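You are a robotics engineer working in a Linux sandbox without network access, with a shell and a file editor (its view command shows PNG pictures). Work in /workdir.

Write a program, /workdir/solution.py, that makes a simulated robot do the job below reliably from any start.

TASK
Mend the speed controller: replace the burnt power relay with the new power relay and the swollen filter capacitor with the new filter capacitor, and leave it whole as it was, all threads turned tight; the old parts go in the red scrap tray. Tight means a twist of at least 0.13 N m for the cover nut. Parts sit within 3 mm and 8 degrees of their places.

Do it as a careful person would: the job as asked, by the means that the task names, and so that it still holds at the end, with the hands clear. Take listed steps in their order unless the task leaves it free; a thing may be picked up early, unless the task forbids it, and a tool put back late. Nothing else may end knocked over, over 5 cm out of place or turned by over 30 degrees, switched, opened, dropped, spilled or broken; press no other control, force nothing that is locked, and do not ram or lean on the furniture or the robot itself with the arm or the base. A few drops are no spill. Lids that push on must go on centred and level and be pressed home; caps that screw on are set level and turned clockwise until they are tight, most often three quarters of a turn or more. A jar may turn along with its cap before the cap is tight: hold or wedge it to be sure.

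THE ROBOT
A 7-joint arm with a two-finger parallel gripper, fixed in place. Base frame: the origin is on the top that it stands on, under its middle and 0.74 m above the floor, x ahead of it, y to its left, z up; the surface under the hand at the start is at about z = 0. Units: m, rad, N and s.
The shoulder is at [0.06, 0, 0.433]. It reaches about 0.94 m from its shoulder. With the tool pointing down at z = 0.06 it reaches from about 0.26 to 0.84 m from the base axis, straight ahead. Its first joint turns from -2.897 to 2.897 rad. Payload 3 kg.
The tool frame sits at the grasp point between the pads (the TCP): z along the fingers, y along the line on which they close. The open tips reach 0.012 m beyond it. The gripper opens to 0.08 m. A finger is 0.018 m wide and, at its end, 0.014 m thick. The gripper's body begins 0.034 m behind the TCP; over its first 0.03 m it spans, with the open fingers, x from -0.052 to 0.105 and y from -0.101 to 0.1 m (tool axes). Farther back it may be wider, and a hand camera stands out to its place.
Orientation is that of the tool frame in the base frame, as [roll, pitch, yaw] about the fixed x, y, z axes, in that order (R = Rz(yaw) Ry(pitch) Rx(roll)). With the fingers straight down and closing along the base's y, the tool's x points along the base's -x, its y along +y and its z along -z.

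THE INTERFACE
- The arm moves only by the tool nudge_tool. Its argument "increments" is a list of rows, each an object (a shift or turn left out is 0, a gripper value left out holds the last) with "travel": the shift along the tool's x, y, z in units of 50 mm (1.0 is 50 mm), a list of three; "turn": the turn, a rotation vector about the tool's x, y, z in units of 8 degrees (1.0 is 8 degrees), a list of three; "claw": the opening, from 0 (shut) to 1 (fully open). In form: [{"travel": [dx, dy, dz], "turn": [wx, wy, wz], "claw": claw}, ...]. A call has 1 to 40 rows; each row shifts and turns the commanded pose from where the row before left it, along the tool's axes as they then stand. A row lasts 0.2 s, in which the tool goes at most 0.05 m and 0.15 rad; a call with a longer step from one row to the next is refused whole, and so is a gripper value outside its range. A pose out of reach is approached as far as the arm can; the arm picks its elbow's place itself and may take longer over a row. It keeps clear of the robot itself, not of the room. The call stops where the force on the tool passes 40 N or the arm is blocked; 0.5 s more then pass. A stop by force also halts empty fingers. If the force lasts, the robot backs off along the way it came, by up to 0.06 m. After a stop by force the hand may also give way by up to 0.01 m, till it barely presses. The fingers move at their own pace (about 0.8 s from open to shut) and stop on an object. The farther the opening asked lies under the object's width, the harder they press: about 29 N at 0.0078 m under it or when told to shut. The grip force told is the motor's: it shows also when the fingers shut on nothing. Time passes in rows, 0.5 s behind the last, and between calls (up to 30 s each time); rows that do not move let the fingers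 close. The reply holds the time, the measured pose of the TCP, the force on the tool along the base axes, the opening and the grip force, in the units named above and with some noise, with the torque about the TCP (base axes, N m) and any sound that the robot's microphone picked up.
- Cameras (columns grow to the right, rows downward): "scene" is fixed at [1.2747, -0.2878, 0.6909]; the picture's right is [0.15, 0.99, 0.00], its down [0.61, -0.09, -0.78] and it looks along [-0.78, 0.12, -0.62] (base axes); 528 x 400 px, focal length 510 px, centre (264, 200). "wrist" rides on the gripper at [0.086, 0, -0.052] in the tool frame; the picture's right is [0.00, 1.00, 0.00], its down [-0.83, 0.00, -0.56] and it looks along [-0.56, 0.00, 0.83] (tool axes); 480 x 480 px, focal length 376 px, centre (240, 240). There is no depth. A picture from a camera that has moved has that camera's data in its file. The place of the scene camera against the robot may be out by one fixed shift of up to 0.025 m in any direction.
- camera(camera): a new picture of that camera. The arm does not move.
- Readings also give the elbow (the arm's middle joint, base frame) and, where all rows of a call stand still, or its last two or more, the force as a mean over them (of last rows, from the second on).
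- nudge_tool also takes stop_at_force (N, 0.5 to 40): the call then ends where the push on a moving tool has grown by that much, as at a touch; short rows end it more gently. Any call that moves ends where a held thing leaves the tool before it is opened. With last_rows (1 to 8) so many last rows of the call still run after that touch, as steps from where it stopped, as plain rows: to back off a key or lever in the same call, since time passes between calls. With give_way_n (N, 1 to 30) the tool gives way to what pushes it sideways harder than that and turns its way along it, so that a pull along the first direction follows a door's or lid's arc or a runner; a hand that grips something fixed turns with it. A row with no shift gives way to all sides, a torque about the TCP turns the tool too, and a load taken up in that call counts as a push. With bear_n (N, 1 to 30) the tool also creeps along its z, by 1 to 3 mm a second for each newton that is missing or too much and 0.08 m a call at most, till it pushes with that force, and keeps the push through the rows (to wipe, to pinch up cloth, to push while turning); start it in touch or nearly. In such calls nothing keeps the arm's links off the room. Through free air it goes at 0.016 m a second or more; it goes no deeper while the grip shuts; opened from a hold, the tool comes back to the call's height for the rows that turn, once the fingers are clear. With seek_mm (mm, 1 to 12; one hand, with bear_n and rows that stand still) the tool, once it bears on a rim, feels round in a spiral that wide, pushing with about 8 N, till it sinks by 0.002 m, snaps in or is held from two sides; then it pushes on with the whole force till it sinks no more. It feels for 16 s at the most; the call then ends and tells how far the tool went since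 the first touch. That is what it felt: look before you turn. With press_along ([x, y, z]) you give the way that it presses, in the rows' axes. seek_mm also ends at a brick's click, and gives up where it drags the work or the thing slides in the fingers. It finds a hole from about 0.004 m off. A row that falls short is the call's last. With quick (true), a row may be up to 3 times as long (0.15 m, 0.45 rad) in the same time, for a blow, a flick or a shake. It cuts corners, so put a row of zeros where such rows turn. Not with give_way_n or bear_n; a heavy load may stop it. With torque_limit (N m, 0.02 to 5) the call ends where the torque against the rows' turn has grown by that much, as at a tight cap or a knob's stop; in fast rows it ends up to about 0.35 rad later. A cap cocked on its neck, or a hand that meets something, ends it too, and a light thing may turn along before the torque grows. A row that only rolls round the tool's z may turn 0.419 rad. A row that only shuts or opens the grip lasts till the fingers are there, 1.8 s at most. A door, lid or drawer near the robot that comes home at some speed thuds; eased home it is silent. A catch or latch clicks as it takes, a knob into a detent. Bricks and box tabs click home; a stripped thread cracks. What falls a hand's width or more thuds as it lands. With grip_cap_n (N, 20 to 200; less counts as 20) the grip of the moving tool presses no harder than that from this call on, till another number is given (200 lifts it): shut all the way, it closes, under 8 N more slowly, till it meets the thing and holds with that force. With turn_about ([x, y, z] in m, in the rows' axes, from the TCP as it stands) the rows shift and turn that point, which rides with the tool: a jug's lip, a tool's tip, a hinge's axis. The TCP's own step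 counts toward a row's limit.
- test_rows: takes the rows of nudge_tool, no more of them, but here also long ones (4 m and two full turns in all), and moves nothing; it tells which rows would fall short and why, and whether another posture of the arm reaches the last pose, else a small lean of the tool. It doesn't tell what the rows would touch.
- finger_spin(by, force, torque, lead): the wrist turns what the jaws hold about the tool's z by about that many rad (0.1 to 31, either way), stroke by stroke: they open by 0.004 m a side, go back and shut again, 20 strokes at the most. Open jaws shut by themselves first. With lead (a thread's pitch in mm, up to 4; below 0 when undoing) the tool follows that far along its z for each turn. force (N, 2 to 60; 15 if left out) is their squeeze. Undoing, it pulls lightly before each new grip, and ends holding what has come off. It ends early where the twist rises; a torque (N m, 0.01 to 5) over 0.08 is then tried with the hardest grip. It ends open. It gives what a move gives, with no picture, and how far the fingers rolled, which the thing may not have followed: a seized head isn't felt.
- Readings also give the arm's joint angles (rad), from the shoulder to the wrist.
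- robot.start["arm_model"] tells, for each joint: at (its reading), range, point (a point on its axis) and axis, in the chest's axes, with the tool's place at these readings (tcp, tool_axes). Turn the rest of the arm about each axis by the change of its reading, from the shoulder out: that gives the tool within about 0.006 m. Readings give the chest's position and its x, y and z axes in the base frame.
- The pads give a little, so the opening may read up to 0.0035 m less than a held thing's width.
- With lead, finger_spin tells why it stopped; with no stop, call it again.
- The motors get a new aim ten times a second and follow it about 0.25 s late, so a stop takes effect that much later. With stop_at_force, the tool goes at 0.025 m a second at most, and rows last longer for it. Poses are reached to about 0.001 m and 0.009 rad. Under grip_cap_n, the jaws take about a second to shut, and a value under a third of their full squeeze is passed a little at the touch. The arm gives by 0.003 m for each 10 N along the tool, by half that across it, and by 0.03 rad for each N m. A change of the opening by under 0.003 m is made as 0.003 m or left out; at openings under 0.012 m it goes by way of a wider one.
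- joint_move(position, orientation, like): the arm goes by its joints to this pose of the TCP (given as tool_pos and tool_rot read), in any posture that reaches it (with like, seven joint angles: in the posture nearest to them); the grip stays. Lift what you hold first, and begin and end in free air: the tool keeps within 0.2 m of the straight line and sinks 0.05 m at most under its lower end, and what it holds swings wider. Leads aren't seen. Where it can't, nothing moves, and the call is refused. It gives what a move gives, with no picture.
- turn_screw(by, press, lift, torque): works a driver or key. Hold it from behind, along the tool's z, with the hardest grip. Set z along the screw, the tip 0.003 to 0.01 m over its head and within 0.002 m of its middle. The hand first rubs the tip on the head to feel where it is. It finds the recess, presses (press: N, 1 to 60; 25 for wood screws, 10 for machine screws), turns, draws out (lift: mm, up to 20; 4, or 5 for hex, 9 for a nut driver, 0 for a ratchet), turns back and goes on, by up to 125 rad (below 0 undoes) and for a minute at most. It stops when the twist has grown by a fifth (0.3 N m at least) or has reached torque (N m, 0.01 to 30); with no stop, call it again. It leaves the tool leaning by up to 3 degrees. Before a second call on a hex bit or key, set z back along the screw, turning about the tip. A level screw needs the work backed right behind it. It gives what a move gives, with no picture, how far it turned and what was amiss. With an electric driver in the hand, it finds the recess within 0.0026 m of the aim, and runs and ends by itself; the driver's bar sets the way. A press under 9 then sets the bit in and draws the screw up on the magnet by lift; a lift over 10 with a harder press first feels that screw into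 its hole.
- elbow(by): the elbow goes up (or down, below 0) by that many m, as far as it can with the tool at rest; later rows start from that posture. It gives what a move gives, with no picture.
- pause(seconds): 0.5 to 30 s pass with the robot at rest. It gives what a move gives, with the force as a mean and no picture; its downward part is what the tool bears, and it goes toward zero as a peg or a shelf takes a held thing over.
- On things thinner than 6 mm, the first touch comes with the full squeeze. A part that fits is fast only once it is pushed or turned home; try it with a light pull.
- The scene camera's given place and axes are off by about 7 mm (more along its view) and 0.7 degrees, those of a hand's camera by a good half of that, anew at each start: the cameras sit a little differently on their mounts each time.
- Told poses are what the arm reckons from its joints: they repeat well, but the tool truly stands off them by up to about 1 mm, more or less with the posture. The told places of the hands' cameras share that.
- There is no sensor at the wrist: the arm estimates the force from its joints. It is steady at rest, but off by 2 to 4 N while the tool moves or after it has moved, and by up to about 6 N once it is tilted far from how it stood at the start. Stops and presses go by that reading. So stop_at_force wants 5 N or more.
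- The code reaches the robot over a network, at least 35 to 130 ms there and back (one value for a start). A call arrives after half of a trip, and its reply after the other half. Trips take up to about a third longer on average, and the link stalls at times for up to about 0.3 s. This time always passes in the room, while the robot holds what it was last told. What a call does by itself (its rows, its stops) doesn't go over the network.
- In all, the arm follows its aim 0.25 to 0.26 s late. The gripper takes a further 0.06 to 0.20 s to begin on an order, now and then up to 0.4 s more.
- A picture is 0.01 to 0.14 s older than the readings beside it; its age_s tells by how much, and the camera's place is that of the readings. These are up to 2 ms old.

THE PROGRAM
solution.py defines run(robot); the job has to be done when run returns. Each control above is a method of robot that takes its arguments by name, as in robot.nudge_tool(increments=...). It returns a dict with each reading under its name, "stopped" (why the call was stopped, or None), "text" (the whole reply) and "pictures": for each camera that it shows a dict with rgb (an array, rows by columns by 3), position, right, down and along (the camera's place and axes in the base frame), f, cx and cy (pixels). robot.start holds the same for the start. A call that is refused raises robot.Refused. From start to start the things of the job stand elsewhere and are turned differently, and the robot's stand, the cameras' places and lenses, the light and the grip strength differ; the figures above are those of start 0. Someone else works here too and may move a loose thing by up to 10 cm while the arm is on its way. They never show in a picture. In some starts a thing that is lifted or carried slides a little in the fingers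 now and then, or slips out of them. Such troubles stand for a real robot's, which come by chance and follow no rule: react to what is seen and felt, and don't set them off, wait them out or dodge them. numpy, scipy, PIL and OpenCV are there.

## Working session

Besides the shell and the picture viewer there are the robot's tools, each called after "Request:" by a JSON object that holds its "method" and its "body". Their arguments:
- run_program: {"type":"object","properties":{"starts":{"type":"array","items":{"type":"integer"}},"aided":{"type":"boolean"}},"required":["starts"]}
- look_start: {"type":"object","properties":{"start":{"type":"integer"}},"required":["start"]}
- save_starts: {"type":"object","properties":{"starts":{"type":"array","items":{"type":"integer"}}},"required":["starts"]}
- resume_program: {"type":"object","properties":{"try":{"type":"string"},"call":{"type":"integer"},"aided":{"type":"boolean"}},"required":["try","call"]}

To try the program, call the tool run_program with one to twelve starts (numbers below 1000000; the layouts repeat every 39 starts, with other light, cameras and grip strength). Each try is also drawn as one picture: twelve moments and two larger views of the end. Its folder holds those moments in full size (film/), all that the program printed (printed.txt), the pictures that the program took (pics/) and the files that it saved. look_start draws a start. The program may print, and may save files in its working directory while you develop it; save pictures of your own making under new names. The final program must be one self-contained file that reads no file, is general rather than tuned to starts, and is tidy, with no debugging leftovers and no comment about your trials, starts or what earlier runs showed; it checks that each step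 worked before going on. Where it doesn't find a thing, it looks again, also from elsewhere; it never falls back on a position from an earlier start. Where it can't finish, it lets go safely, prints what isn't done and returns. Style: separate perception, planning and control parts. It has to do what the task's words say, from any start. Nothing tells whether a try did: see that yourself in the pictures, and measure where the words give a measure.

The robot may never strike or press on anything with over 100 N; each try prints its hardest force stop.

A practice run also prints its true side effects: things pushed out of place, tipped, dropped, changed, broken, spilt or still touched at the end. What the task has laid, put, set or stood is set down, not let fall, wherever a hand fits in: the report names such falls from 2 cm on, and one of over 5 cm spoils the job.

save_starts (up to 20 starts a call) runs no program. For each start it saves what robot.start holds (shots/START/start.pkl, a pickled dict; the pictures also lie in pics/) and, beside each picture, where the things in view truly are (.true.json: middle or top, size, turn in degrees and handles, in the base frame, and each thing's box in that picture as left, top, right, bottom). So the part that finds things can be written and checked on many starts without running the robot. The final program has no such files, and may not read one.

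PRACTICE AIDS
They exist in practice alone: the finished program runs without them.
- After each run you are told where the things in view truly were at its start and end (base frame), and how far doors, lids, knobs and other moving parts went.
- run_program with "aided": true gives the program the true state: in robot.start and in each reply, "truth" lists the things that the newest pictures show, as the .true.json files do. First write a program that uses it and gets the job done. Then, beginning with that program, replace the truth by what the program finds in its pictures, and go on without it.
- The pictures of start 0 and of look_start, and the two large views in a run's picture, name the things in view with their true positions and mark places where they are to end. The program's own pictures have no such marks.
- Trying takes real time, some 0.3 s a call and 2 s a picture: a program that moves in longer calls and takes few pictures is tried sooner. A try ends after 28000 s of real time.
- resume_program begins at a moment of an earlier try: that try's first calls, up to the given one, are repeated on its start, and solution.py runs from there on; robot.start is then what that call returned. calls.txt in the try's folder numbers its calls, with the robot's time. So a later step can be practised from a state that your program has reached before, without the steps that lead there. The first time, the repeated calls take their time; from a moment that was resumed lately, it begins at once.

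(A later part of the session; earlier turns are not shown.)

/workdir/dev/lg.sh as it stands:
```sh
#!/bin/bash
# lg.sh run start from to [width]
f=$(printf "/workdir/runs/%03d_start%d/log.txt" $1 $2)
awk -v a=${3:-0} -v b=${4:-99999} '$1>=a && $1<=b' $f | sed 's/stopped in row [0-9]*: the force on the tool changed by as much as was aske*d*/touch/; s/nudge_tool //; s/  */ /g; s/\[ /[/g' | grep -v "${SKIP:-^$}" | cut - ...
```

```bash
cd /workdir && cat src/40_arm.py src/42_scout.py
```

```text
# ------------------------------------------------------------------------------------------------
# Control
# ------------------------------------------------------------------------------------------------

class Arm:
    """Sends the moves, and keeps the latest readings and the commanded pose (the aim)."""

    FULL_OPENING = 0.08
    GIVE = 0.03  # rad for each N m

    def __init__(self, robot):
        self.robot = robot
        self.sounds = ""
        self.note(robot.start)
        self.aim = self.pose

    def note(self, reply):
        self.pose = frame(reply["tool_pos"], Rotation.from_euler("xyz", reply["tool_rot"]).as_matrix())
        self.posture = np.array(reply["joint angles"])
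        self.opening = reply["opening"]
        self.sounds += str(reply.get("heard", ""))
        self.stopped = reply["stopped"]

    def call(self, control, **arguments):
        try:
            self.note(getattr(self.robot, control)(**arguments))
        except self.robot.Refused as refusal:
            raise Setback(f"a move was refused ({refusal})")

    def follow(self, path, claw=None, rest=0, **options):
        """Set the jaws, run through the poses and rest for some rows; tell whether nothing stopped the hand."""
        poses = [self.aim, *path]
        steps = [inverse(start) @ end for start, end in zip(poses, poses[1:])]
        rows = [{"travel": (step[:3, 3] / 0.05).round(7).tolist(),
                 "turn": (turn_vector(step[:3, :3]) / (8 * DEG)).round(7).tolist()} for step in steps] + [{}] * rest
        if claw is not None:
            rows.insert(0, {"claw": min(1.0, claw / self.FULL_OPENING)})
        for first in range(0, len(rows), 40):
            self.call("nudge_tool", increments=rows[first:first + 40], **options)
            if self.stopped:
                way = unit(poses[-1][:3, 3] - poses[0][:3, 3] + 1e-12)
                on_line = shifted(poses[-1], way * (way @ (self.pose[:3, 3] - poses[-1][:3, 3])))
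                self.aim = on_line if "line" in self.stopped else self.pose
                return False
        self.aim = poses[-1]
        return True

    @staticmethod
    def line(start, goal, speed):
        """The poses, one for each row, on the straight way to a goal."""
        distance, angle = gap(start, goal)
        count = 1 + int(max(distance / (0.2 * speed), angle / 0.12))
        whole = np.r_[goal[:3, 3] - start[:3, 3], turn_vector(goal[:3, :3] @ start[:3, :3].T)]
        return [nudged(start, share * whole) for share in np.linspace(0, 1, count + 1)[1:]]

    def glide(self, goal, speed=0.1, **options):
        return self.follow(self.line(self.aim, goal, speed), **options)

    def trust_readings(self, share):
        """In free air, put part of what the hand is off its aim down to the reckoning of the aim."""
        off = np.r_[self.pose[:3, 3] - self.aim[:3, 3], turn_vector(self.pose[:3, :3] @ self.aim[:3, :3].T)]
        self.aim = nudged(self.aim, share * off)

    def swing(self, path, posture):
        """Go to the path's end by the joints, or along it by rows if that is refused; tell whether it got there."""
        goal = path[-1]
        try:
            self.call("joint_move", position=goal[:3, 3].tolist(), like=posture.tolist(),
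                      orientation=Rotation.from_matrix(goal[:3, :3]).as_euler("xyz").tolist())
            self.aim = goal
        except Setback:
            self.follow([pose for start, end in zip([self.aim] + path, path) for pose in self.line(start, end, 0.15)])
        distance, angle = gap(self.pose, goal)
        if self.stopped or distance > 0.01 or angle > 0.1:
            self.aim = self.pose
            return False
        return True

    def claw(self, opening, **options):
        self.follow([], claw=opening, **options)

    def rest(self, rows=1):
        self.follow([], rest=rows)

    def picture(self, camera):
        return self.robot.camera(camera=camera)["pictures"][camera]


class Hand:
    """Moves the hand among the things, and knows whether it still holds its load."""

    def __init__(self, arm, planner, world):
        self.arm, self.planner, self.world = arm, planner, world
        self.grasp = None

    def check_load(self):
        load = self.world.held()
        if load and self.arm.opening < self.grasp.width - 0.007:
            load.pose, load.has_fallen = self.arm.pose @ load.in_hand, True
            load.lose()
            raise Setback(f"the {load.name} slipped out of the fingers")

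    def check_move(self, arrived):
        if not arrived and self.world.held():
            self.arm.rest(2)
        self.check_load()
        if not arrived:
            raise Setback("the hand did not get through")

    def travel(self, goal):
        """Go round or over all that is in the way."""
        for pose, posture in self.planner.route(self.arm.posture, goal, self.arm.opening):
            path = self.planner.kinematics.forward(self.planner.sweep(self.arm.posture, posture))[0]
            self.check_move(self.arm.swing([*path[2:-2:2], pose], posture))

    def move(self, goal, speed=0.1, **options):
        """Go straight through free air."""
        self.check_move(self.arm.glide(goal, speed, **options))

    def rise(self, height=HOVER, speed=0.06):
        self.move(shifted(self.arm.aim, height * Z), speed)

    def steady(self, goal):
        """Come to rest in free air, as exactly at the goal as the joints' friction allows."""
        self.move(goal, 0.05, rest=2)
        for _ in range(3):
            if np.linalg.norm((self.arm.pose - goal)[:2, 3]) < 0.0004:
                break
            self.arm.trust_readings(0.5)
            self.move(goal, rest=2)

    def lower(self, goal, beyond=0.0, force=6):
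        """Feel the way down to the goal, and up to so far beyond it; give the height that is left."""
        for target, speed in ((shifted(goal, 0.006 * Z), 0.025), (shifted(goal, -beyond * Z), 0.008)):
            stops = []
            while self.arm.aim[2, 3] > target[2, 3] and not self.arm.glide(target, speed, stop_at_force=force):
                self.check_load()
                stops.append(self.arm.pose[2, 3] - goal[2, 3])
                if stops[-1] < 0.0015 or (len(stops) > 1 and stops[-2] - stops[-1] < 0.001):
                    return stops[-1]
        self.check_load()
        return self.arm.pose[2, 3] - goal[2, 3]

    def grip(self, thing, grasp):
        """Shut the jaws on a thing; standing askew, they may turn it straight or hold it by its edges."""
        self.arm.claw(0.0, rest=1)
        held = self.arm.opening + 0.001
        if not grasp.width - 0.003 < held < grasp.span + 0.003:
            raise Setback(f"the jaws missed the {thing.name}")
        turned = grasp.askew * (held < (grasp.width + grasp.span) / 2)
        self.hold(thing, grasp, inverse(self.arm.pose) @ nudged(thing.pose, np.r_[0, 0, 0, turned * Z]))

    def hold(self, thing, grasp, in_hand):
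        self.grasp, thing.fitted = grasp, False
        thing.in_hand = grasp.in_hand = in_hand

    def release(self):
        load = self.world.held()
        load.pose, load.in_hand, load.has_fallen = self.arm.pose @ load.in_hand, None, False
        self.arm.claw(self.arm.opening + 0.001 + RELEASE_PLAY, rest=1)


class Scout:
    """Takes the cameras to where they see what is needed, and keeps the world up to date."""

    SWEEP = (0.28, 0.04, -0.15)

    def __init__(self, hand, start):
        self.hand, self.arm, self.planner, self.world = hand, hand.arm, hand.planner, hand.world
        self.cast, self.correction = colour_cast([start["pictures"]["wrist"]]), np.eye(4)
        self.told_mount = inverse(self.arm.pose) @ View(start["pictures"]["wrist"], self.cast).told

    @property
    def mount(self):
        return self.told_mount @ self.correction

    def snap(self):
        """A picture of the hand camera, blind where the fingers and their load show."""
        self.arm.rest()
        self.hand.check_load()
        view = View(self.arm.picture("wrist"), self.cast, self.correction)
        for finger in np.split(finger_points(self.arm.opening), 2):
            view.shade(view.blind, carry(self.arm.pose, finger))
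        load = self.world.held()
        if load:
            view.shade(view.blind, Block(self.arm.pose @ load.in_hand, -load.kind.half, load.kind.half).edge_points())
        return view

    def look_from(self, poses):
        views = []
        for pose in poses:
            self.hand.travel(pose)
            views.append(self.snap())
        return views

    def look_at(self, target, distance, tilts, **wishes):
        """A list with a view of the target, or an empty one if the camera gets to no place for it."""
        pose = self.planner.viewpoint(target, distance, self.arm.posture, self.mount, tilts, **wishes)
        if pose is not None and self.arm.opening < 0.07 and not self.world.held():
            self.arm.claw(self.arm.FULL_OPENING)
        return self.look_from([] if pose is None else [pose])

    def overview(self, y=-0.03, distance=0.4, tilts=(17, 26, 34), **wishes):
        sweep = sorted(self.SWEEP, reverse=carry(inverse(self.world.bench), self.arm.pose[:3, 3])[0] > 0.06)
        return [view for x in sweep
                for view in self.look_at(carry(self.world.bench, (x, y, 0.01)), distance, tilts, **wishes)]

    def sight_controller(self):
        """The bench frame, roughly: from the scene camera, or else from the hand camera's look round."""
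        picture = self.arm.picture("scene")
        yield from find_controller([View(picture, colour_cast([picture]))])
        for bearing in (0, -0.6, 0.6, -1.1, 1.1):
            self.world.bench = None
            target = carry(level((0, 0, 0), bearing), (0.66, 0, 0.05))
            yield from find_controller(self.look_at(target, 0.5, (0, 17, 34)))

    def find_bench(self):
        """Find the closed controller, calibrate the hand camera on it and map the bench."""
        world = self.world
        self.correction = np.eye(4)
        self.hand.rise(max(0.0, 0.36 - self.arm.pose[2, 3]), 0.15)
        for rough in self.sight_controller():
            world.assume_closed(rough)
            overview = self.overview()
            cast = colour_cast([{"rgb": view.rgb * self.cast} for view in overview])
            for view in overview:
                view.rgb *= np.float32(self.cast / cast)
            self.cast = cast
            benches = [bench for view in overview[1::-1] for bench in find_controller([view])]
            if benches:
                break
        else:
            raise Setback("the controller is nowhere to be seen")
        world.assume_closed(benches[0])
        world.leaflet = map_table(overview, world.bench)[2]
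        views = self.look_from(self.planner.views_from_above(0.17) + self.planner.views_from_above(0.21, 0.06)[-1:])
        correction, bench, matched = calibrate(views, world.bench)
        if matched < 0.7:
            raise Setback("the controller does not look as it should")
        self.correction = correction
        for view in overview:
            view.pose = view.told @ correction
        world.assume_closed(bench)
        world.chart, world.bare_table, world.leaflet = map_table(overview, bench)
        self.take_stock(overview)

    def follow_tray(self, views):
        """If the tray has been moved, look for it and take along what lay in it."""
        world, tray = self.world, self.world.tray
        if tray.pose is None or world.may_be_covered(tray) or not has_gone(tray, views, world):
            return
        moved = look_for(tray, views, world)
        for thing in world.loose():
            if moved is not None and thing is not tray and world.in_tray(thing.pose):
                ways = [moved @ level((0, 0, 0), yaw) @ inverse(tray.pose) for yaw in (0, np.pi)]
                thing.pose = max(ways, key=np.trace) @ thing.pose
        tray.pose = moved

    def update(self, things, views):
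        """Strike off those of the things that have left their places, and search for all that are lost."""
        for thing in things:
            if thing.pose is not None and not self.world.may_be_covered(thing) and has_gone(thing, views, self.world):
                thing.lose()
        for thing in things:
            if thing.pose is None:
                thing.find(look_for(thing, views, self.world))

    def take_stock(self, views):
        """Bring the loose things up to date, first those that may hide or hold others."""
        loose = self.world.loose()
        self.update([thing for thing in loose if thing.kind is COVER], views)
        self.follow_tray(views)
        self.update([thing for thing in loose if thing.kind is not COVER], views)

    def survey(self):
        """Look over the bench, and again from other sides as long as something is missing."""
        ahead, left = self.world.bench[:3, 0], self.world.bench[:3, 1]
        sides = [dict(), dict(y=0.03, distance=0.3, tilts=(0, 17), along=left),
                 dict(y=-0.12, distance=0.3, tilts=(0, 17), along=-ahead), dict(tilts=(-10, 0), along=ahead)]
        for side in sides:
            self.take_stock(self.overview(**side))
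            if all(thing.pose is not None for thing in self.world.loose()):
                return

    def require(self, thing):
        if thing.pose is None:
            self.survey()
        if thing.pose is None:
            raise Setback(f"the {thing.name} is nowhere to be seen")

    def inspect(self, thing):
        """Measure a loose thing from close by, from above and from both ends; give the views."""
        self.require(thing)
        distance = 0.3 if thing.kind in (COVER, TRAY) else 0.19
        views = self.look_at(thing.place, distance, (17, 34))
        for sign in (1, -1):
            thing.find(look_for(thing, views, self.world, thing.place))
            axis = thing.pose[:3, 2] if abs(thing.pose[2, 2]) < 0.7 else self.world.bench[:3, 0]
            ways = [unit(thing.place - view.eye) for view in views]
            axis = axis * np.sign(axis @ thing.place if sign > 0 or not ways else -axis @ ways[-1])
            views += self.look_at(thing.place, distance, (-15, 0), unlike=ways, along=axis)
        seen = look_for(thing, views, self.world, thing.place)
        thing.find(seen)
        if seen is None or has_gone(thing, views[-1:], self.world):
            thing.lose()
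            raise Setback(f"the {thing.name} is not where it was")
        return views

    def recheck(self, thing):
        """From where the hand hovers, make sure of a thing's place and correct it."""
        study = Study([self.snap()], thing.kind, thing.place, self.world.obstacles(but=[thing]))
        pose = study.fit(thing.pose, ON_THE_LEVEL)
        distance, angle = gap(pose, thing.pose)
        alike = study.matched(pose) > 0.45 or (thing.kind is not COVER and study.likeness(pose)[0] > 0.7)
        if not alike or distance > 0.008 or angle > 0.25:
            if not thing.fitted:
                thing.lose()
            raise Setback(f"the {thing.name} is not where it was")
        thing.pose = pose

    def measure_load(self):
        """Measure how the held thing lies in the fingers; tell how well the picture matches."""
        load = self.world.held()
        view = self.snap()
        view.pose, view.blind = self.mount, 0 * view.blind
        if load.kind is COVER:
            for finger in np.split(finger_points(self.arm.opening), 2):
                view.shade(view.blind, finger)
        in_hand, matched = measure_in_jaws(view, load.kind, load.in_hand, -self.arm.pose[2, :3])
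        self.hand.hold(load, self.hand.grasp, in_hand)
        return matched

    def measure_fixture(self, kind, pose, hovers, but=()):
        """The pose of something upright on the controller, as seen from poses close to those of the work."""
        blocks = [block for block in self.world.obstacles(but) if block.top > pose[2, 3] + 0.001]
        study = Study(self.look_from(hovers), kind, pose[:3, 3], blocks)
        found = study.fit(pose, UPRIGHT, (0.005, 0.003, 0.0015, 0.0008))
        return found if study.matched(found) > 0.45 else None
```

```bash
cd /workdir && cat src/44_skills.py src/50_job.py
```

```text
class Mechanic:
    """The skills of the repair. Each checks its own outcome and raises a Setback if it has failed."""

    MOST_TURNING, THREAD_TURNING = 60.0, 39.0
    NUT_OPENING = 0.033
    TIGHT_TWIST = 0.16

    def __init__(self, hand, scout):
        self.hand, self.scout = hand, scout
        self.arm, self.planner, self.world = hand.arm, hand.planner, hand.world

    # Taking and putting down

    def pick(self, thing, grasp):
        """Take a thing from above, square to its top, and lift it clear."""
        above = HOVER * thing.pose[:3, :3] @ thing.kind.up(thing.pose)
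        self.hand.travel(shifted(grasp.tool(thing.pose), above))
        self.arm.claw(grasp.opening)
        self.scout.recheck(thing)
        self.hand.move(shifted(grasp.tool(thing.pose), above))
        if self.hand.lower(grasp.tool(thing.pose)) > 0.003:
            raise Setback(f"something is in the way to the {thing.name}")
        height = STUD_TOP - 0.012 if thing.kind is COVER and not self.planner.lies_clear(thing) else 0.035
        self.hand.grip(thing, grasp)
        self.hand.rise(height, 0.03)
        self.scout.measure_load()

    def goal_for_load(self, goals_for, height):
        grasp = self.hand.grasp
        return self.planner.goal_from(self.arm.posture, self.world.held(), grasp, goals_for(grasp), height)

    def hangs_well(self, seat):
        """Measure the load once more; tell whether it can still be brought to its seat."""
        return (self.scout.measure_load() > 0.45
                and np.isfinite(self.planner.least_cost(self.world.held(), self.hand.grasp, [(seat, 0)])))

    def put_down(self, goals_for):
        """Set the held thing down at the best of its goals."""
        world, load, grasp = self.world, self.world.held(), self.hand.grasp
        goal = self.goal_for_load(goals_for, 0.035)
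        self.hand.travel(shifted(grasp.tool(goal), 0.035 * Z))
        if world.in_tray(goal) and has_gone(world.tray, [self.scout.snap()], world):
            self.scout.survey()
            raise Setback("the scrap tray is not where it was")
        self.scout.measure_load()
        floor = goal[2, 3] - load.kind.extent(goal)
        hanging = self.arm.aim @ load.in_hand
        drop = hanging[2, 3] - load.kind.extent(hanging) - floor
        if self.hand.lower(shifted(self.arm.aim, -drop * Z), beyond=0.005) > 0.008:
            raise Setback(f"something is in the way under the {load.name}")
        self.hand.release()
        load.pose = load.kind.resting(load.pose, floor)
        self.hand.rise(0.045)

    def parking(self, thing):
        """A function that gives, for a grasp, the goals at which a thing may wait."""
        if thing.kind is COVER:
            goals = self.planner.cover_goals(thing)
            return lambda grasp: goals
        spots = self.planner.spots(thing)
        return lambda grasp: self.planner.goals_on(spots, thing.kind, grasp)

    def transfer(self, thing, grasps, goals_for):
        """Take the thing and set it down at a goal; tell whether there was a way to."""
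        grasp = self.planner.choose(thing, grasps, goals_for)
        if grasp:
            self.pick(thing, grasp)
            self.put_down(goals_for)
        return grasp is not None

    def try_to_bring(self, thing, goals_for):
        """Carry the thing, the way up it is, to one of the goals; tell whether there was a way to."""
        kind, pose = thing.kind, thing.pose
        if self.transfer(thing, grasps_on(kind, pose, SMALL_TILTS), goals_for):
            return True
        awkward = grasps_on(kind, pose, ALL_TILTS, askews=(0, 14, -14, 28, -28), raises=(0, 0.004, 0.008))
        return not thing.fitted and kind is not COVER and self.transfer(thing, awkward, goals_for)

    def bring(self, thing, goals_for):
        if not self.try_to_bring(thing, goals_for):
            raise Setback(f"the hand finds no way to move the {thing.name}")

    def lay_better(self, thing, goals_for, tilts):
        """Give a thing that is not upright a quarter turn, or else move it to where the next grasp is easier."""
        kind, flat = thing.kind, thing.kind.resting(thing.pose, 0.0)
        if thing.upright:
            following = self.planner.serving(thing, grasps_on(kind, flat, tilts), goals_for)
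        elif self.transfer(thing, grasps_on(kind, thing.pose, QUARTER_TURN_TILTS, True), self.parking(thing)):
            return
        else:
            following = grasps_on(kind, flat, (-33, 50), quarter_turn=True)
        goals = self.planner.staging_goals(thing, following)
        self.bring(thing, lambda grasp: goals)

    def take_upright(self, thing, goals_for, tilts=SMALL_TILTS):
        """Take a loose thing so that it can be brought upright to a goal, standing it up first if need be."""
        for _ in range(6):
            views = self.scout.inspect(thing)
            if thing.upright:
                old = self.world.old_one.get(thing)
                if old and is_worn(thing, views):
                    thing.pose, old.pose = old.pose, thing.pose
                    raise Setback(f"what was taken for the {thing.name} is the {old.name}")
                if thing.kind is RELAY and lettering_side(thing, views) < 0:
                    thing.pose = thing.pose @ level((0, 0, 0), np.pi)
                grasp = self.planner.choose(thing, grasps_on(thing.kind, thing.pose, tilts), goals_for)
                if grasp:
                    return self.pick(thing, grasp)
            self.lay_better(thing, goals_for, tilts)
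        raise Setback(f"the {thing.name} could not be stood up")

    def let_go(self, anywhere):
        """After a setback: draw the hand back and set down what it holds, if need be right below."""
        self.arm.rest(2)
        self.hand.check_load()
        load = self.world.held()
        if not load:
            self.arm.claw(max(0.03, self.arm.opening + 0.006))
        self.hand.rise(np.clip(0.16 - self.arm.pose[2, 3], 0, 0.075))
        if load:
            self.scout.measure_load()
            try:
                self.put_down(self.parking(load))
            except Setback:
                if not (anywhere and self.world.held()):
                    raise
                self.hand.lower(shifted(self.arm.aim, -self.arm.aim[2, 3] * Z))
                self.hand.release()
                self.hand.rise()

    # The parts that plug in

    def plug_in(self, part, socket, place):
        """Fetch a new part and press it into its socket."""
        def seats(pose):
            yaws = np.arange(0, 360, 20) * DEG if part.kind.is_round else [0]
            return lambda grasp: [(pose @ level((0, 0, part.kind.half[2]), yaw), 0) for yaw in yaws]

        pose = self.world.bench @ frame((*place, BOARD_TOP))
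        self.take_upright(part, seats(pose))
        grasp = self.hand.grasp
        seat = self.goal_for_load(seats(pose), HOVER)
        hover = shifted(grasp.tool(seat), HOVER * Z)
        found = self.scout.measure_fixture(
            socket, pose, [self.planner.side_view(hover, seat[:3, 3], grasp.width), hover])
        if found is None:
            raise Setback(f"the socket for the {part.name} does not show")
        seat = found @ inverse(pose) @ seat
        if not self.hangs_well(seat):
            raise Setback(f"the {part.name} has slid in the fingers")
        self.hand.move(shifted(grasp.tool(seat), HOVER * Z))
        self.arm.sounds = ""
        self.find_way_in(seat, SOCKET_TOP - BOARD_TOP)
        self.hand.release()
        self.hand.rise(0.03)
        part.pose, part.fitted = seat, self.press_home(carry(seat, part.kind.half[2] * Z))
        self.hand.rise()
        if not part.fitted:
            raise Setback(f"the {part.name} did not click home")

    def press_home(self, top):
        """Press on a part's top with shut fingers, harder each time; tell whether it has clicked."""
        axes = self.arm.aim[:3, :3]
        lowest = (np.clip(-0.2 * axes[2, 0], -0.007, 0.007), 0, 0.012)
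        touch = frame(top - axes @ lowest, axes)
        self.hand.move(shifted(touch, 0.008 * Z), claw=0.0)
        for force in (16, 26, 34):
            self.arm.glide(shifted(touch, -0.02 * Z), 0.008, stop_at_force=force)
            self.hand.move(shifted(touch, 0.004 * Z), 0.03)
            if "snap" in self.arm.sounds:
                return True
        return False

    def find_way_in(self, seat, depth):
        """Lower the load into a seat that is so deep, trying round about if it meets the rim."""
        for offset in np.vstack([(0, 0), circle(0.0011, 6), circle(0.0021, 10)]):
            above = shifted(self.hand.grasp.tool(seat), (*offset, depth + 0.004))
            self.hand.lower(above)
            self.hand.steady(above)
            if self.hand.lower(shifted(self.arm.aim, -(depth + 0.004) * Z), beyond=0.002, force=8) < 0.0032:
                return
        raise Setback(f"the {self.world.held().name} does not go in")

    # The cover

    def refit_cover(self):
        """Fetch the cover and lower it over the studs."""
        world, cover = self.world, self.world.cover
        board = self.scout.measure_fixture(
            BOARD, world.bench @ frame((0, 0, BOARD_TOP)), self.planner.views_from_above(0.17)[::2])
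        if board is None:
            raise Setback("the board does not show")
        world.set_bench(level((*board[:2, 3], 0), yaw_of(board)))
        seat = world.bench @ frame((0, 0, COVER_SEAT))
        self.take_upright(cover, lambda grasp: [(seat, 0)])
        grasp = self.hand.grasp
        self.hand.travel(shifted(grasp.tool(seat), (STUD_TOP - 0.008) * Z))
        self.scout.measure_load()
        self.hand.move(shifted(grasp.tool(seat), (STUD_TOP - 0.008) * Z))
        self.find_way_in(seat, 0.014)
        self.scout.measure_load()
        if self.arm.pose[2, 3] - grasp.tool(seat)[2, 3] > 0.004:
            raise Setback("the cover does not go down")
        self.hand.release()
        cover.pose, cover.fitted = seat, True
        self.hand.rise()

    # The nuts

    def pull(self):
        """Pull lightly at a nut; tell whether it comes along."""
        start, before = self.arm.aim, self.arm.pose[2, 3]
        self.arm.glide(shifted(start, 0.0028 * Z), rest=1)
        free = self.arm.pose[2, 3] - before > 0.0016
        if free:
            free = self.arm.glide(shifted(start, 0.008 * Z), 0.008, stop_at_force=6)
        if not free:
            self.arm.glide(start)
        return free

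    def stroke(self, strokes, place, start, angle):
        """Open the jaws round the nut, go to the start heading, grip and turn by the angle."""
        heading = np.arctan2(-self.arm.aim[0, 1], self.arm.aim[1, 1])
        back = (start - strokes.low) - ((heading - strokes.low + 1) % (2 * np.pi) - 1)
        done = self.arm.follow(strokes.arc(self.arm.aim, place, back), claw=self.NUT_OPENING)
        self.arm.trust_readings(0.5)
        pose = strokes.pose(place, start)
        done = done and self.arm.glide(pose)
        done = done and self.arm.follow(strokes.arc(pose, place, angle), claw=0.0)
        if not done:
            raise Setback(f"the hand was stopped at the nut ({self.arm.stopped})")
        if abs(self.arm.opening - 0.021) > 0.003:
            raise Setback("the jaws missed the nut")

    def measure_nut(self, nut, strokes, headings):
        """Measure a nut on its stud, from above it at these headings."""
        self.arm.claw(self.NUT_OPENING)
        found = self.scout.measure_fixture(
            NUT, nut.pose, [shifted(strokes.pose(nut.place, heading), HOVER * Z) for heading in headings], [nut])
        if found is None:
            nut.lose()
            raise Setback(f"the {nut.name} is not on its stud")
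        nut.pose = found

    def come_to_nut(self, nut, undoing):
        """Bring the open jaws round a nut on its stud; give the strokes for it."""
        strokes = self.planner.strokes(nut, nut.place)
        headings = (strokes.high, strokes.low) if undoing else (strokes.low, strokes.high)
        self.measure_nut(nut, strokes, headings)
        pose = strokes.pose(nut.place, headings[1])
        self.hand.move(shifted(pose, HOVER * Z))
        if self.hand.lower(pose) > 0.002:
            raise Setback(f"something is in the way to the {nut.name}")
        return strokes

    def unscrew(self, nut):
        """Undo a nut and lift it off its stud."""
        strokes = self.come_to_nut(nut, undoing=True)
        for _ in range(int(self.MOST_TURNING / strokes.span) + 1):
            self.stroke(strokes, nut.place, strokes.low, strokes.span)
            in_hand = inverse(self.arm.pose) @ nut.pose
            nut.pose = shifted(nut.pose, THREAD_PITCH * strokes.span / (2 * np.pi) * Z)
            if nut.place[2] > NUT_SEAT + 0.003 and self.pull():
                self.hand.hold(nut, Grasp(in_hand, 2 * NUT.half[0], Z), in_hand)
                self.hand.rise(0.025)
                self.scout.measure_load()
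                return
        raise Setback(f"the {nut.name} does not come off")

    def start_nut(self, nut, stud_x):
        """Fetch a nut, set it on its stud and turn it until the thread has caught; give the strokes."""
        tip = self.world.bench @ frame((stud_x, 0, STUD_TOP))
        strokes = self.planner.strokes(nut, tip[:3, 3])
        on_tip = (NUT_ON_TIP - STUD_TOP) * Z

        def seats(grasp):
            yaw = strokes.high - np.arctan2(-grasp.in_hand[1, 0], grasp.in_hand[1, 1])
            return [(level(tip[:3, 3] + on_tip, yaw), 0)]

        self.take_upright(nut, seats, [strokes.tilt / DEG])
        grasp = self.hand.grasp
        seat = self.goal_for_load(seats, HOVER)
        hover = shifted(grasp.tool(seat), HOVER * Z)
        found = self.scout.measure_fixture(STUD, tip, [strokes.arc(hover, tip[:3, 3], -strokes.span)[-1], hover])
        if found is None:
            raise Setback("a stud does not show")
        seat[:2, 3] = found[:2, 3]
        if not self.hangs_well(seat):
            raise Setback(f"the {nut.name} has slid in the fingers")
        self.hand.move(shifted(grasp.tool(seat), HOVER * Z))
        self.hand.lower(shifted(grasp.tool(seat), 0.005 * Z))
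        self.hand.steady(shifted(grasp.tool(seat), 0.005 * Z))
        if self.hand.lower(shifted(self.arm.aim, -0.005 * Z), beyond=0.003) > 0.003:
            raise Setback(f"the {nut.name} does not sit on its stud")
        pressed = shifted(self.arm.aim, (self.arm.pose[2, 3] - self.arm.aim[2, 3] - 0.001) * Z)
        self.arm.glide(pressed)
        self.arm.follow(strokes.arc(self.arm.aim, seat[:3, 3], -strokes.span))
        self.hand.check_load()
        nut.pose, nut.in_hand, nut.fitted = seat, None, True
        return strokes

    def creep(self, strokes, place, steps):
        """Turn clockwise in small steps; give for each the twist that the wrist's lag stands for."""
        lags = []
        for _ in range(steps):
            self.arm.follow(strokes.arc(self.arm.aim, place, -0.025))
            lags.append(turn_vector(self.arm.pose[:3, :3] @ self.arm.aim[:3, :3].T)[2])
        return np.array(lags) / self.arm.GIVE

    def resisting_twist(self, strokes, place):
        """The twist that a nut withstands. It comes in waves as the pads slip over the nut's ribs."""
        self.stroke(strokes, place, strokes.high, -0.25)
        loaded = np.convolve(self.creep(strokes, place, 24), np.ones(6) / 6, "valid").max()
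        self.arm.follow(strokes.arc(self.arm.aim, place, 0.6), claw=self.NUT_OPENING)
        self.arm.follow(strokes.arc(self.arm.aim, place, -0.15))
        return loaded - self.creep(strokes, place, 12).mean()

    def tighten(self, nut, strokes):
        """Turn a nut until the fingers slip on it; make sure of the twist and that it is down on the cover."""
        for turned in np.arange(strokes.span, self.MOST_TURNING, strokes.span):
            self.stroke(strokes, nut.place, strokes.high, -strokes.span)
            drop = min(THREAD_PITCH * strokes.span / (2 * np.pi), max(0.0, nut.place[2] - NUT_SEAT))
            nut.pose = shifted(nut.pose, -drop * Z)
            if turned >= self.THREAD_TURNING and self.resisting_twist(strokes, nut.place) > self.TIGHT_TWIST:
                break
        else:
            raise Setback(f"the {nut.name} does not come tight")
        self.hand.rise()
        self.measure_nut(nut, strokes, (strokes.high, strokes.low))
        if nut.place[2] > NUT_SEAT + 0.003:
            self.unscrew(nut)
            raise Setback(f"the {nut.name} has jammed on its thread")
# ------------------------------------------------------------------------------------------------
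# The job
# ------------------------------------------------------------------------------------------------

class Repair:
    """The steps of the job. Each may be begun anew from whatever state a setback has left."""

    TRIES = 7

    def __init__(self, robot):
        self.world = World()
        planner = TaskPlanner(Kinematics(robot.start), self.world)
        self.hand = Hand(Arm(robot), planner, self.world)
        self.scout = Scout(self.hand, robot.start)
        self.mechanic = Mechanic(self.hand, self.scout)

    def steps(self):
        world = self.world
        first, second = world.nuts
        return [("find the controller", self.scout.find_bench),
                ("take off the first nut", lambda: self.take_off_nut(first)),
                ("take off the second nut", lambda: self.take_off_nut(second)),
                ("take off the cover", self.set_cover_aside),
                ("scrap the burnt relay", lambda: self.scrap(world.old_relay)),
                ("fit the new relay", lambda: self.fit(world.new_relay, RELAY_SOCKET, RELAY_PLACE)),
                ("scrap the swollen capacitor", lambda: self.scrap(world.old_capacitor)),
                ("fit the new capacitor", lambda: self.fit(world.new_capacitor, CAPACITOR_SOCKET, CAPACITOR_PLACE)),
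                ("put the cover back", self.close),
                ("tighten the first nut", lambda: self.fasten(first, STUD_X)),
                ("tighten the second nut", lambda: self.fasten(second, -STUD_X)),
                ("check the bench", self.check)]

    def take_off_nut(self, nut):
        if nut.fitted:
            self.mechanic.unscrew(nut)
            self.mechanic.put_down(self.mechanic.parking(nut))
        else:
            self.scout.inspect(nut)
            if self.world.on_controller(nut):
                self.mechanic.bring(nut, self.mechanic.parking(nut))

    def set_cover_aside(self):
        """See to it that the cover lies apart from the controller and all other things."""
        cover = self.world.cover
        self.scout.survey()
        self.scout.require(cover)
        if not self.hand.planner.lies_clear(cover):
            if not cover.fitted:
                self.scout.inspect(cover)
            self.mechanic.bring(cover, self.mechanic.parking(cover))

    def scrap(self, part):
        """Lay an old part in the tray; one that has fallen into it is taken up and set down anew."""
        planner = self.hand.planner
        self.scout.survey()
        self.scout.require(self.world.tray)
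        if not part.fitted:
            self.scout.inspect(part)
        spots = planner.tray_spots(part)

        def goals_for(grasp):
            return planner.goals_on(spots, part.kind, grasp)

        if not self.world.in_tray(part.pose):
            self.mechanic.bring(part, goals_for)
        elif part.has_fallen:
            self.mechanic.try_to_bring(part, goals_for)

    def fit(self, part, socket, place):
        if not part.fitted:
            self.mechanic.plug_in(part, socket, place)

    def close(self):
        if not self.world.cover.fitted:
            self.set_cover_aside()
            self.mechanic.refit_cover()

    def fasten(self, nut, stud_x):
        if nut.fitted:
            strokes = self.mechanic.come_to_nut(nut, undoing=False)
        else:
            strokes = self.mechanic.start_nut(nut, stud_x)
        self.mechanic.tighten(nut, strokes)

    def check(self):
        for part in (self.world.old_relay, self.world.old_capacitor):
            self.scrap(part)

    def attempt(self, name, step):
        """Try a step until it works, a limited number of times; tell whether it did."""
        for tries in range(self.TRIES):
            try:
                if tries:
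                    self.mechanic.let_go(anywhere=tries > 1)
                step()
                return True
            except Setback as setback:
                print(f"{name}: {setback}")
        return False

    def carry_out(self):
        """Do all steps; give the names of those that are not done."""
        steps = self.steps()
        while steps and self.attempt(*steps[0]):
            steps.pop(0)
        if steps:
            self.attempt("let go", lambda: self.mechanic.let_go(anywhere=True))
        return [name for name, _ in steps]


def run(robot):
    repair = Repair(robot)
    left = repair.carry_out()
    print("Not done: " + "; ".join(left) if left else "The controller is mended.")
```

```bash
cd /workdir && SKIP='camera' dev/lg.sh 28 40 860 990 170
```

```text
 864 1348.0 = second nut [139.5 -89.5 14.5] up0 yaw-135 err[-0.5 -0. -0.5] t0
 864 1348.0 pick second nut
 869 1358.7 recheck second nut [139.8 -89.7 14.5] up0 yaw-135 err[-0.5 0.3 -0.5] t0 m1.0
 872 1363.7 lower left -0.6 off[0.1 -0. ] F[2.8, 2.2, -1.1]
 873 1365.0 grip o0.0212 f33.2 tilt-8 askew0 planned[0.1 -0.1 8.2]
 876 1367.6 measure_load [0.3 -0.1 9. ] pitch-8.4 m0.70 second nut [139.6 -89.4 48.5] up0 yaw-135 err[-0.7 -0. -1.5] t0
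 881 1374.3 INJECT second nut [-63.2 -0.5 147.1] up2 yaw-17
 883 1377.4 PRINT tighten the second nut: the second nut slipped out of the fingers
 883 1377.4 let_go
 886 1380.3 start_nut second nut
 886 1380.3 strokes tilt-8 span1.6
 886 1380.3 take_upright second nut
 886 1380.3 inspect second nut
 896 1390.8 take_stock scrap tray [204.5 -9.8 19. ] up0 yaw1 err[0.1 0.1 0. ] t0 | second nut [-64.2 0.6 82.5] up0 yaw-135 err[-1.3 -1.2 -3.5] t0 | burnt relay [174.5 -10
 905 1401.5 = second nut [-63.8 0.2 85.7] up2 yaw-135 err[-1.2 -0.6 -0.3] t0
 905 1401.5 pick second nut
 909 1406.5 recheck second nut [-63.6 0.1 85.7] up2 yaw-135 err[-1.4 -0.4 -0.3] t0 m0.98
 912 1411.5 lower left -0.6 off[0. 0.2] F[2.1, 0.4, 0.7]
 913 1412.8 grip o0.0206 f33.5 tilt-6 askew0 planned[0.2 -0.6 8.3]
 916 1415.4 measure_load [2.9 -0.1 8.2] pitch-3.0 m0.66 second nut [-59.4 1.4 119.2] up3 yaw-135 err[-3.2 1.7 0.2] t14
 916 1415.4 PRINT tighten the second nut: the hand gets to no place for the second nut
 916 1415.4 let_go
 920 1418.4 measure_load [2.8 -0.3 9.5] pitch-0.0 m0.42 second nut [-60.6 1. 151.2] up6 yaw-135 err[-3. 1.1 0.2] t30
 920 1418.4 put_down
 921 1420.8 ! joint_move the held thing left the tool; the commanded pose is now the measured o F [2.4, 3.0, -3.1] z 0.1201 o 0.0
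 922 1421.8 PRINT tighten the second nut: the second nut slipped out of the fingers
 922 1421.8 let_go
 925 1425.5 start_nut second nut
 925 1425.5 strokes tilt-8 span1.6
 925 1425.5 take_upright second nut
 925 1425.5 inspect second nut
 935 1435.4 take_stock scrap tray [204.5 -9.8 19. ] up0 yaw1 err[0.1 0.1 0. ] t0 | second nut [26.7 -22.5 87.1] up0 yaw-135 err[-0.8 -0.3 -1.9] t3 | burnt relay [174.5 -1
 944 1447.3 = second nut [26.1 -22.2 88.6] up2 yaw-135 err[-0.6 -1. -0.4] t3
 944 1447.3 pick second nut
 948 1454.9 recheck second nut [26.5 -22.3 88.6] up2 yaw-135 err[-0.8 -0.7 -0.4] t3 m0.99
 951 1459.8 lower left 0.3 off[0.5 0.8] F[2.6, 2.0, 1.2]
 952 1461.4 grip o0.0212 f33.7 tilt-9 askew0 planned[-0.2 -0.6 8.1]
 955 1463.9 measure_load [2.8 -0.2 9.8] pitch-5.8 m0.47 second nut [28.6 -24. 122.1] up4 yaw-135 err[-1. 2.1 0.1] t18
 955 1463.9 PRINT tighten the second nut: the hand gets to no place for the second nut
 955 1463.9 let_go
 957 1466.0 ! stopped in row 2: the force on the tool passed its limit at 40 N (the F [-2.2, -4.2, -2.8] z 0.1425 o 0.0223
 958 1467.0 PRINT tighten the second nut: the hand did not get through
 958 1467.0 let_go
 962 1470.4 measure_load [1.9 0.1 12.6] pitch-4.5 m0.33 second nut [28. -22.6 139.8] up5 yaw-135 err[-0.6 2.6 -0.2] t27
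 962 1470.4 put_down
 963 1472.1 ! joint_move the held thing left the tool; the commanded pose is now the measured o F [2.7, 0.4, 1.0] z 0.163 o 0.0
 964 1473.8 PRINT tighten the second nut: the second nut slipped out of the fingers
 964 1473.8 let_go
 967 1476.7 start_nut second nut
 967 1476.7 strokes tilt-8 span1.6
 967 1476.7 take_upright second nut
 967 1476.7 inspect second nut
 977 1486.3 take_stock scrap tray [204.5 -9.8 19. ] up0 yaw1 err[-0.9 -1.9 0. ] t0 | second nut [5. 21.1 82.5] up0 yaw-135 err[-0.5 0.5 -1.5] t2 | burnt relay [174.5 -10.
 986 1498.5 = second nut [4.6 21.4 82.5] up0 yaw-135 err[-0.4 0.1 -1.5] t2
 986 1498.5 lay_better second nut
 986 1498.5 PRINT tighten the second nut: the hand finds no way to move the second nut
 986 1498.5 STEP let go
 986 1498.5 let_go
 989 1503.1 PRINT Not done: tighten the second nut; check the bench
```

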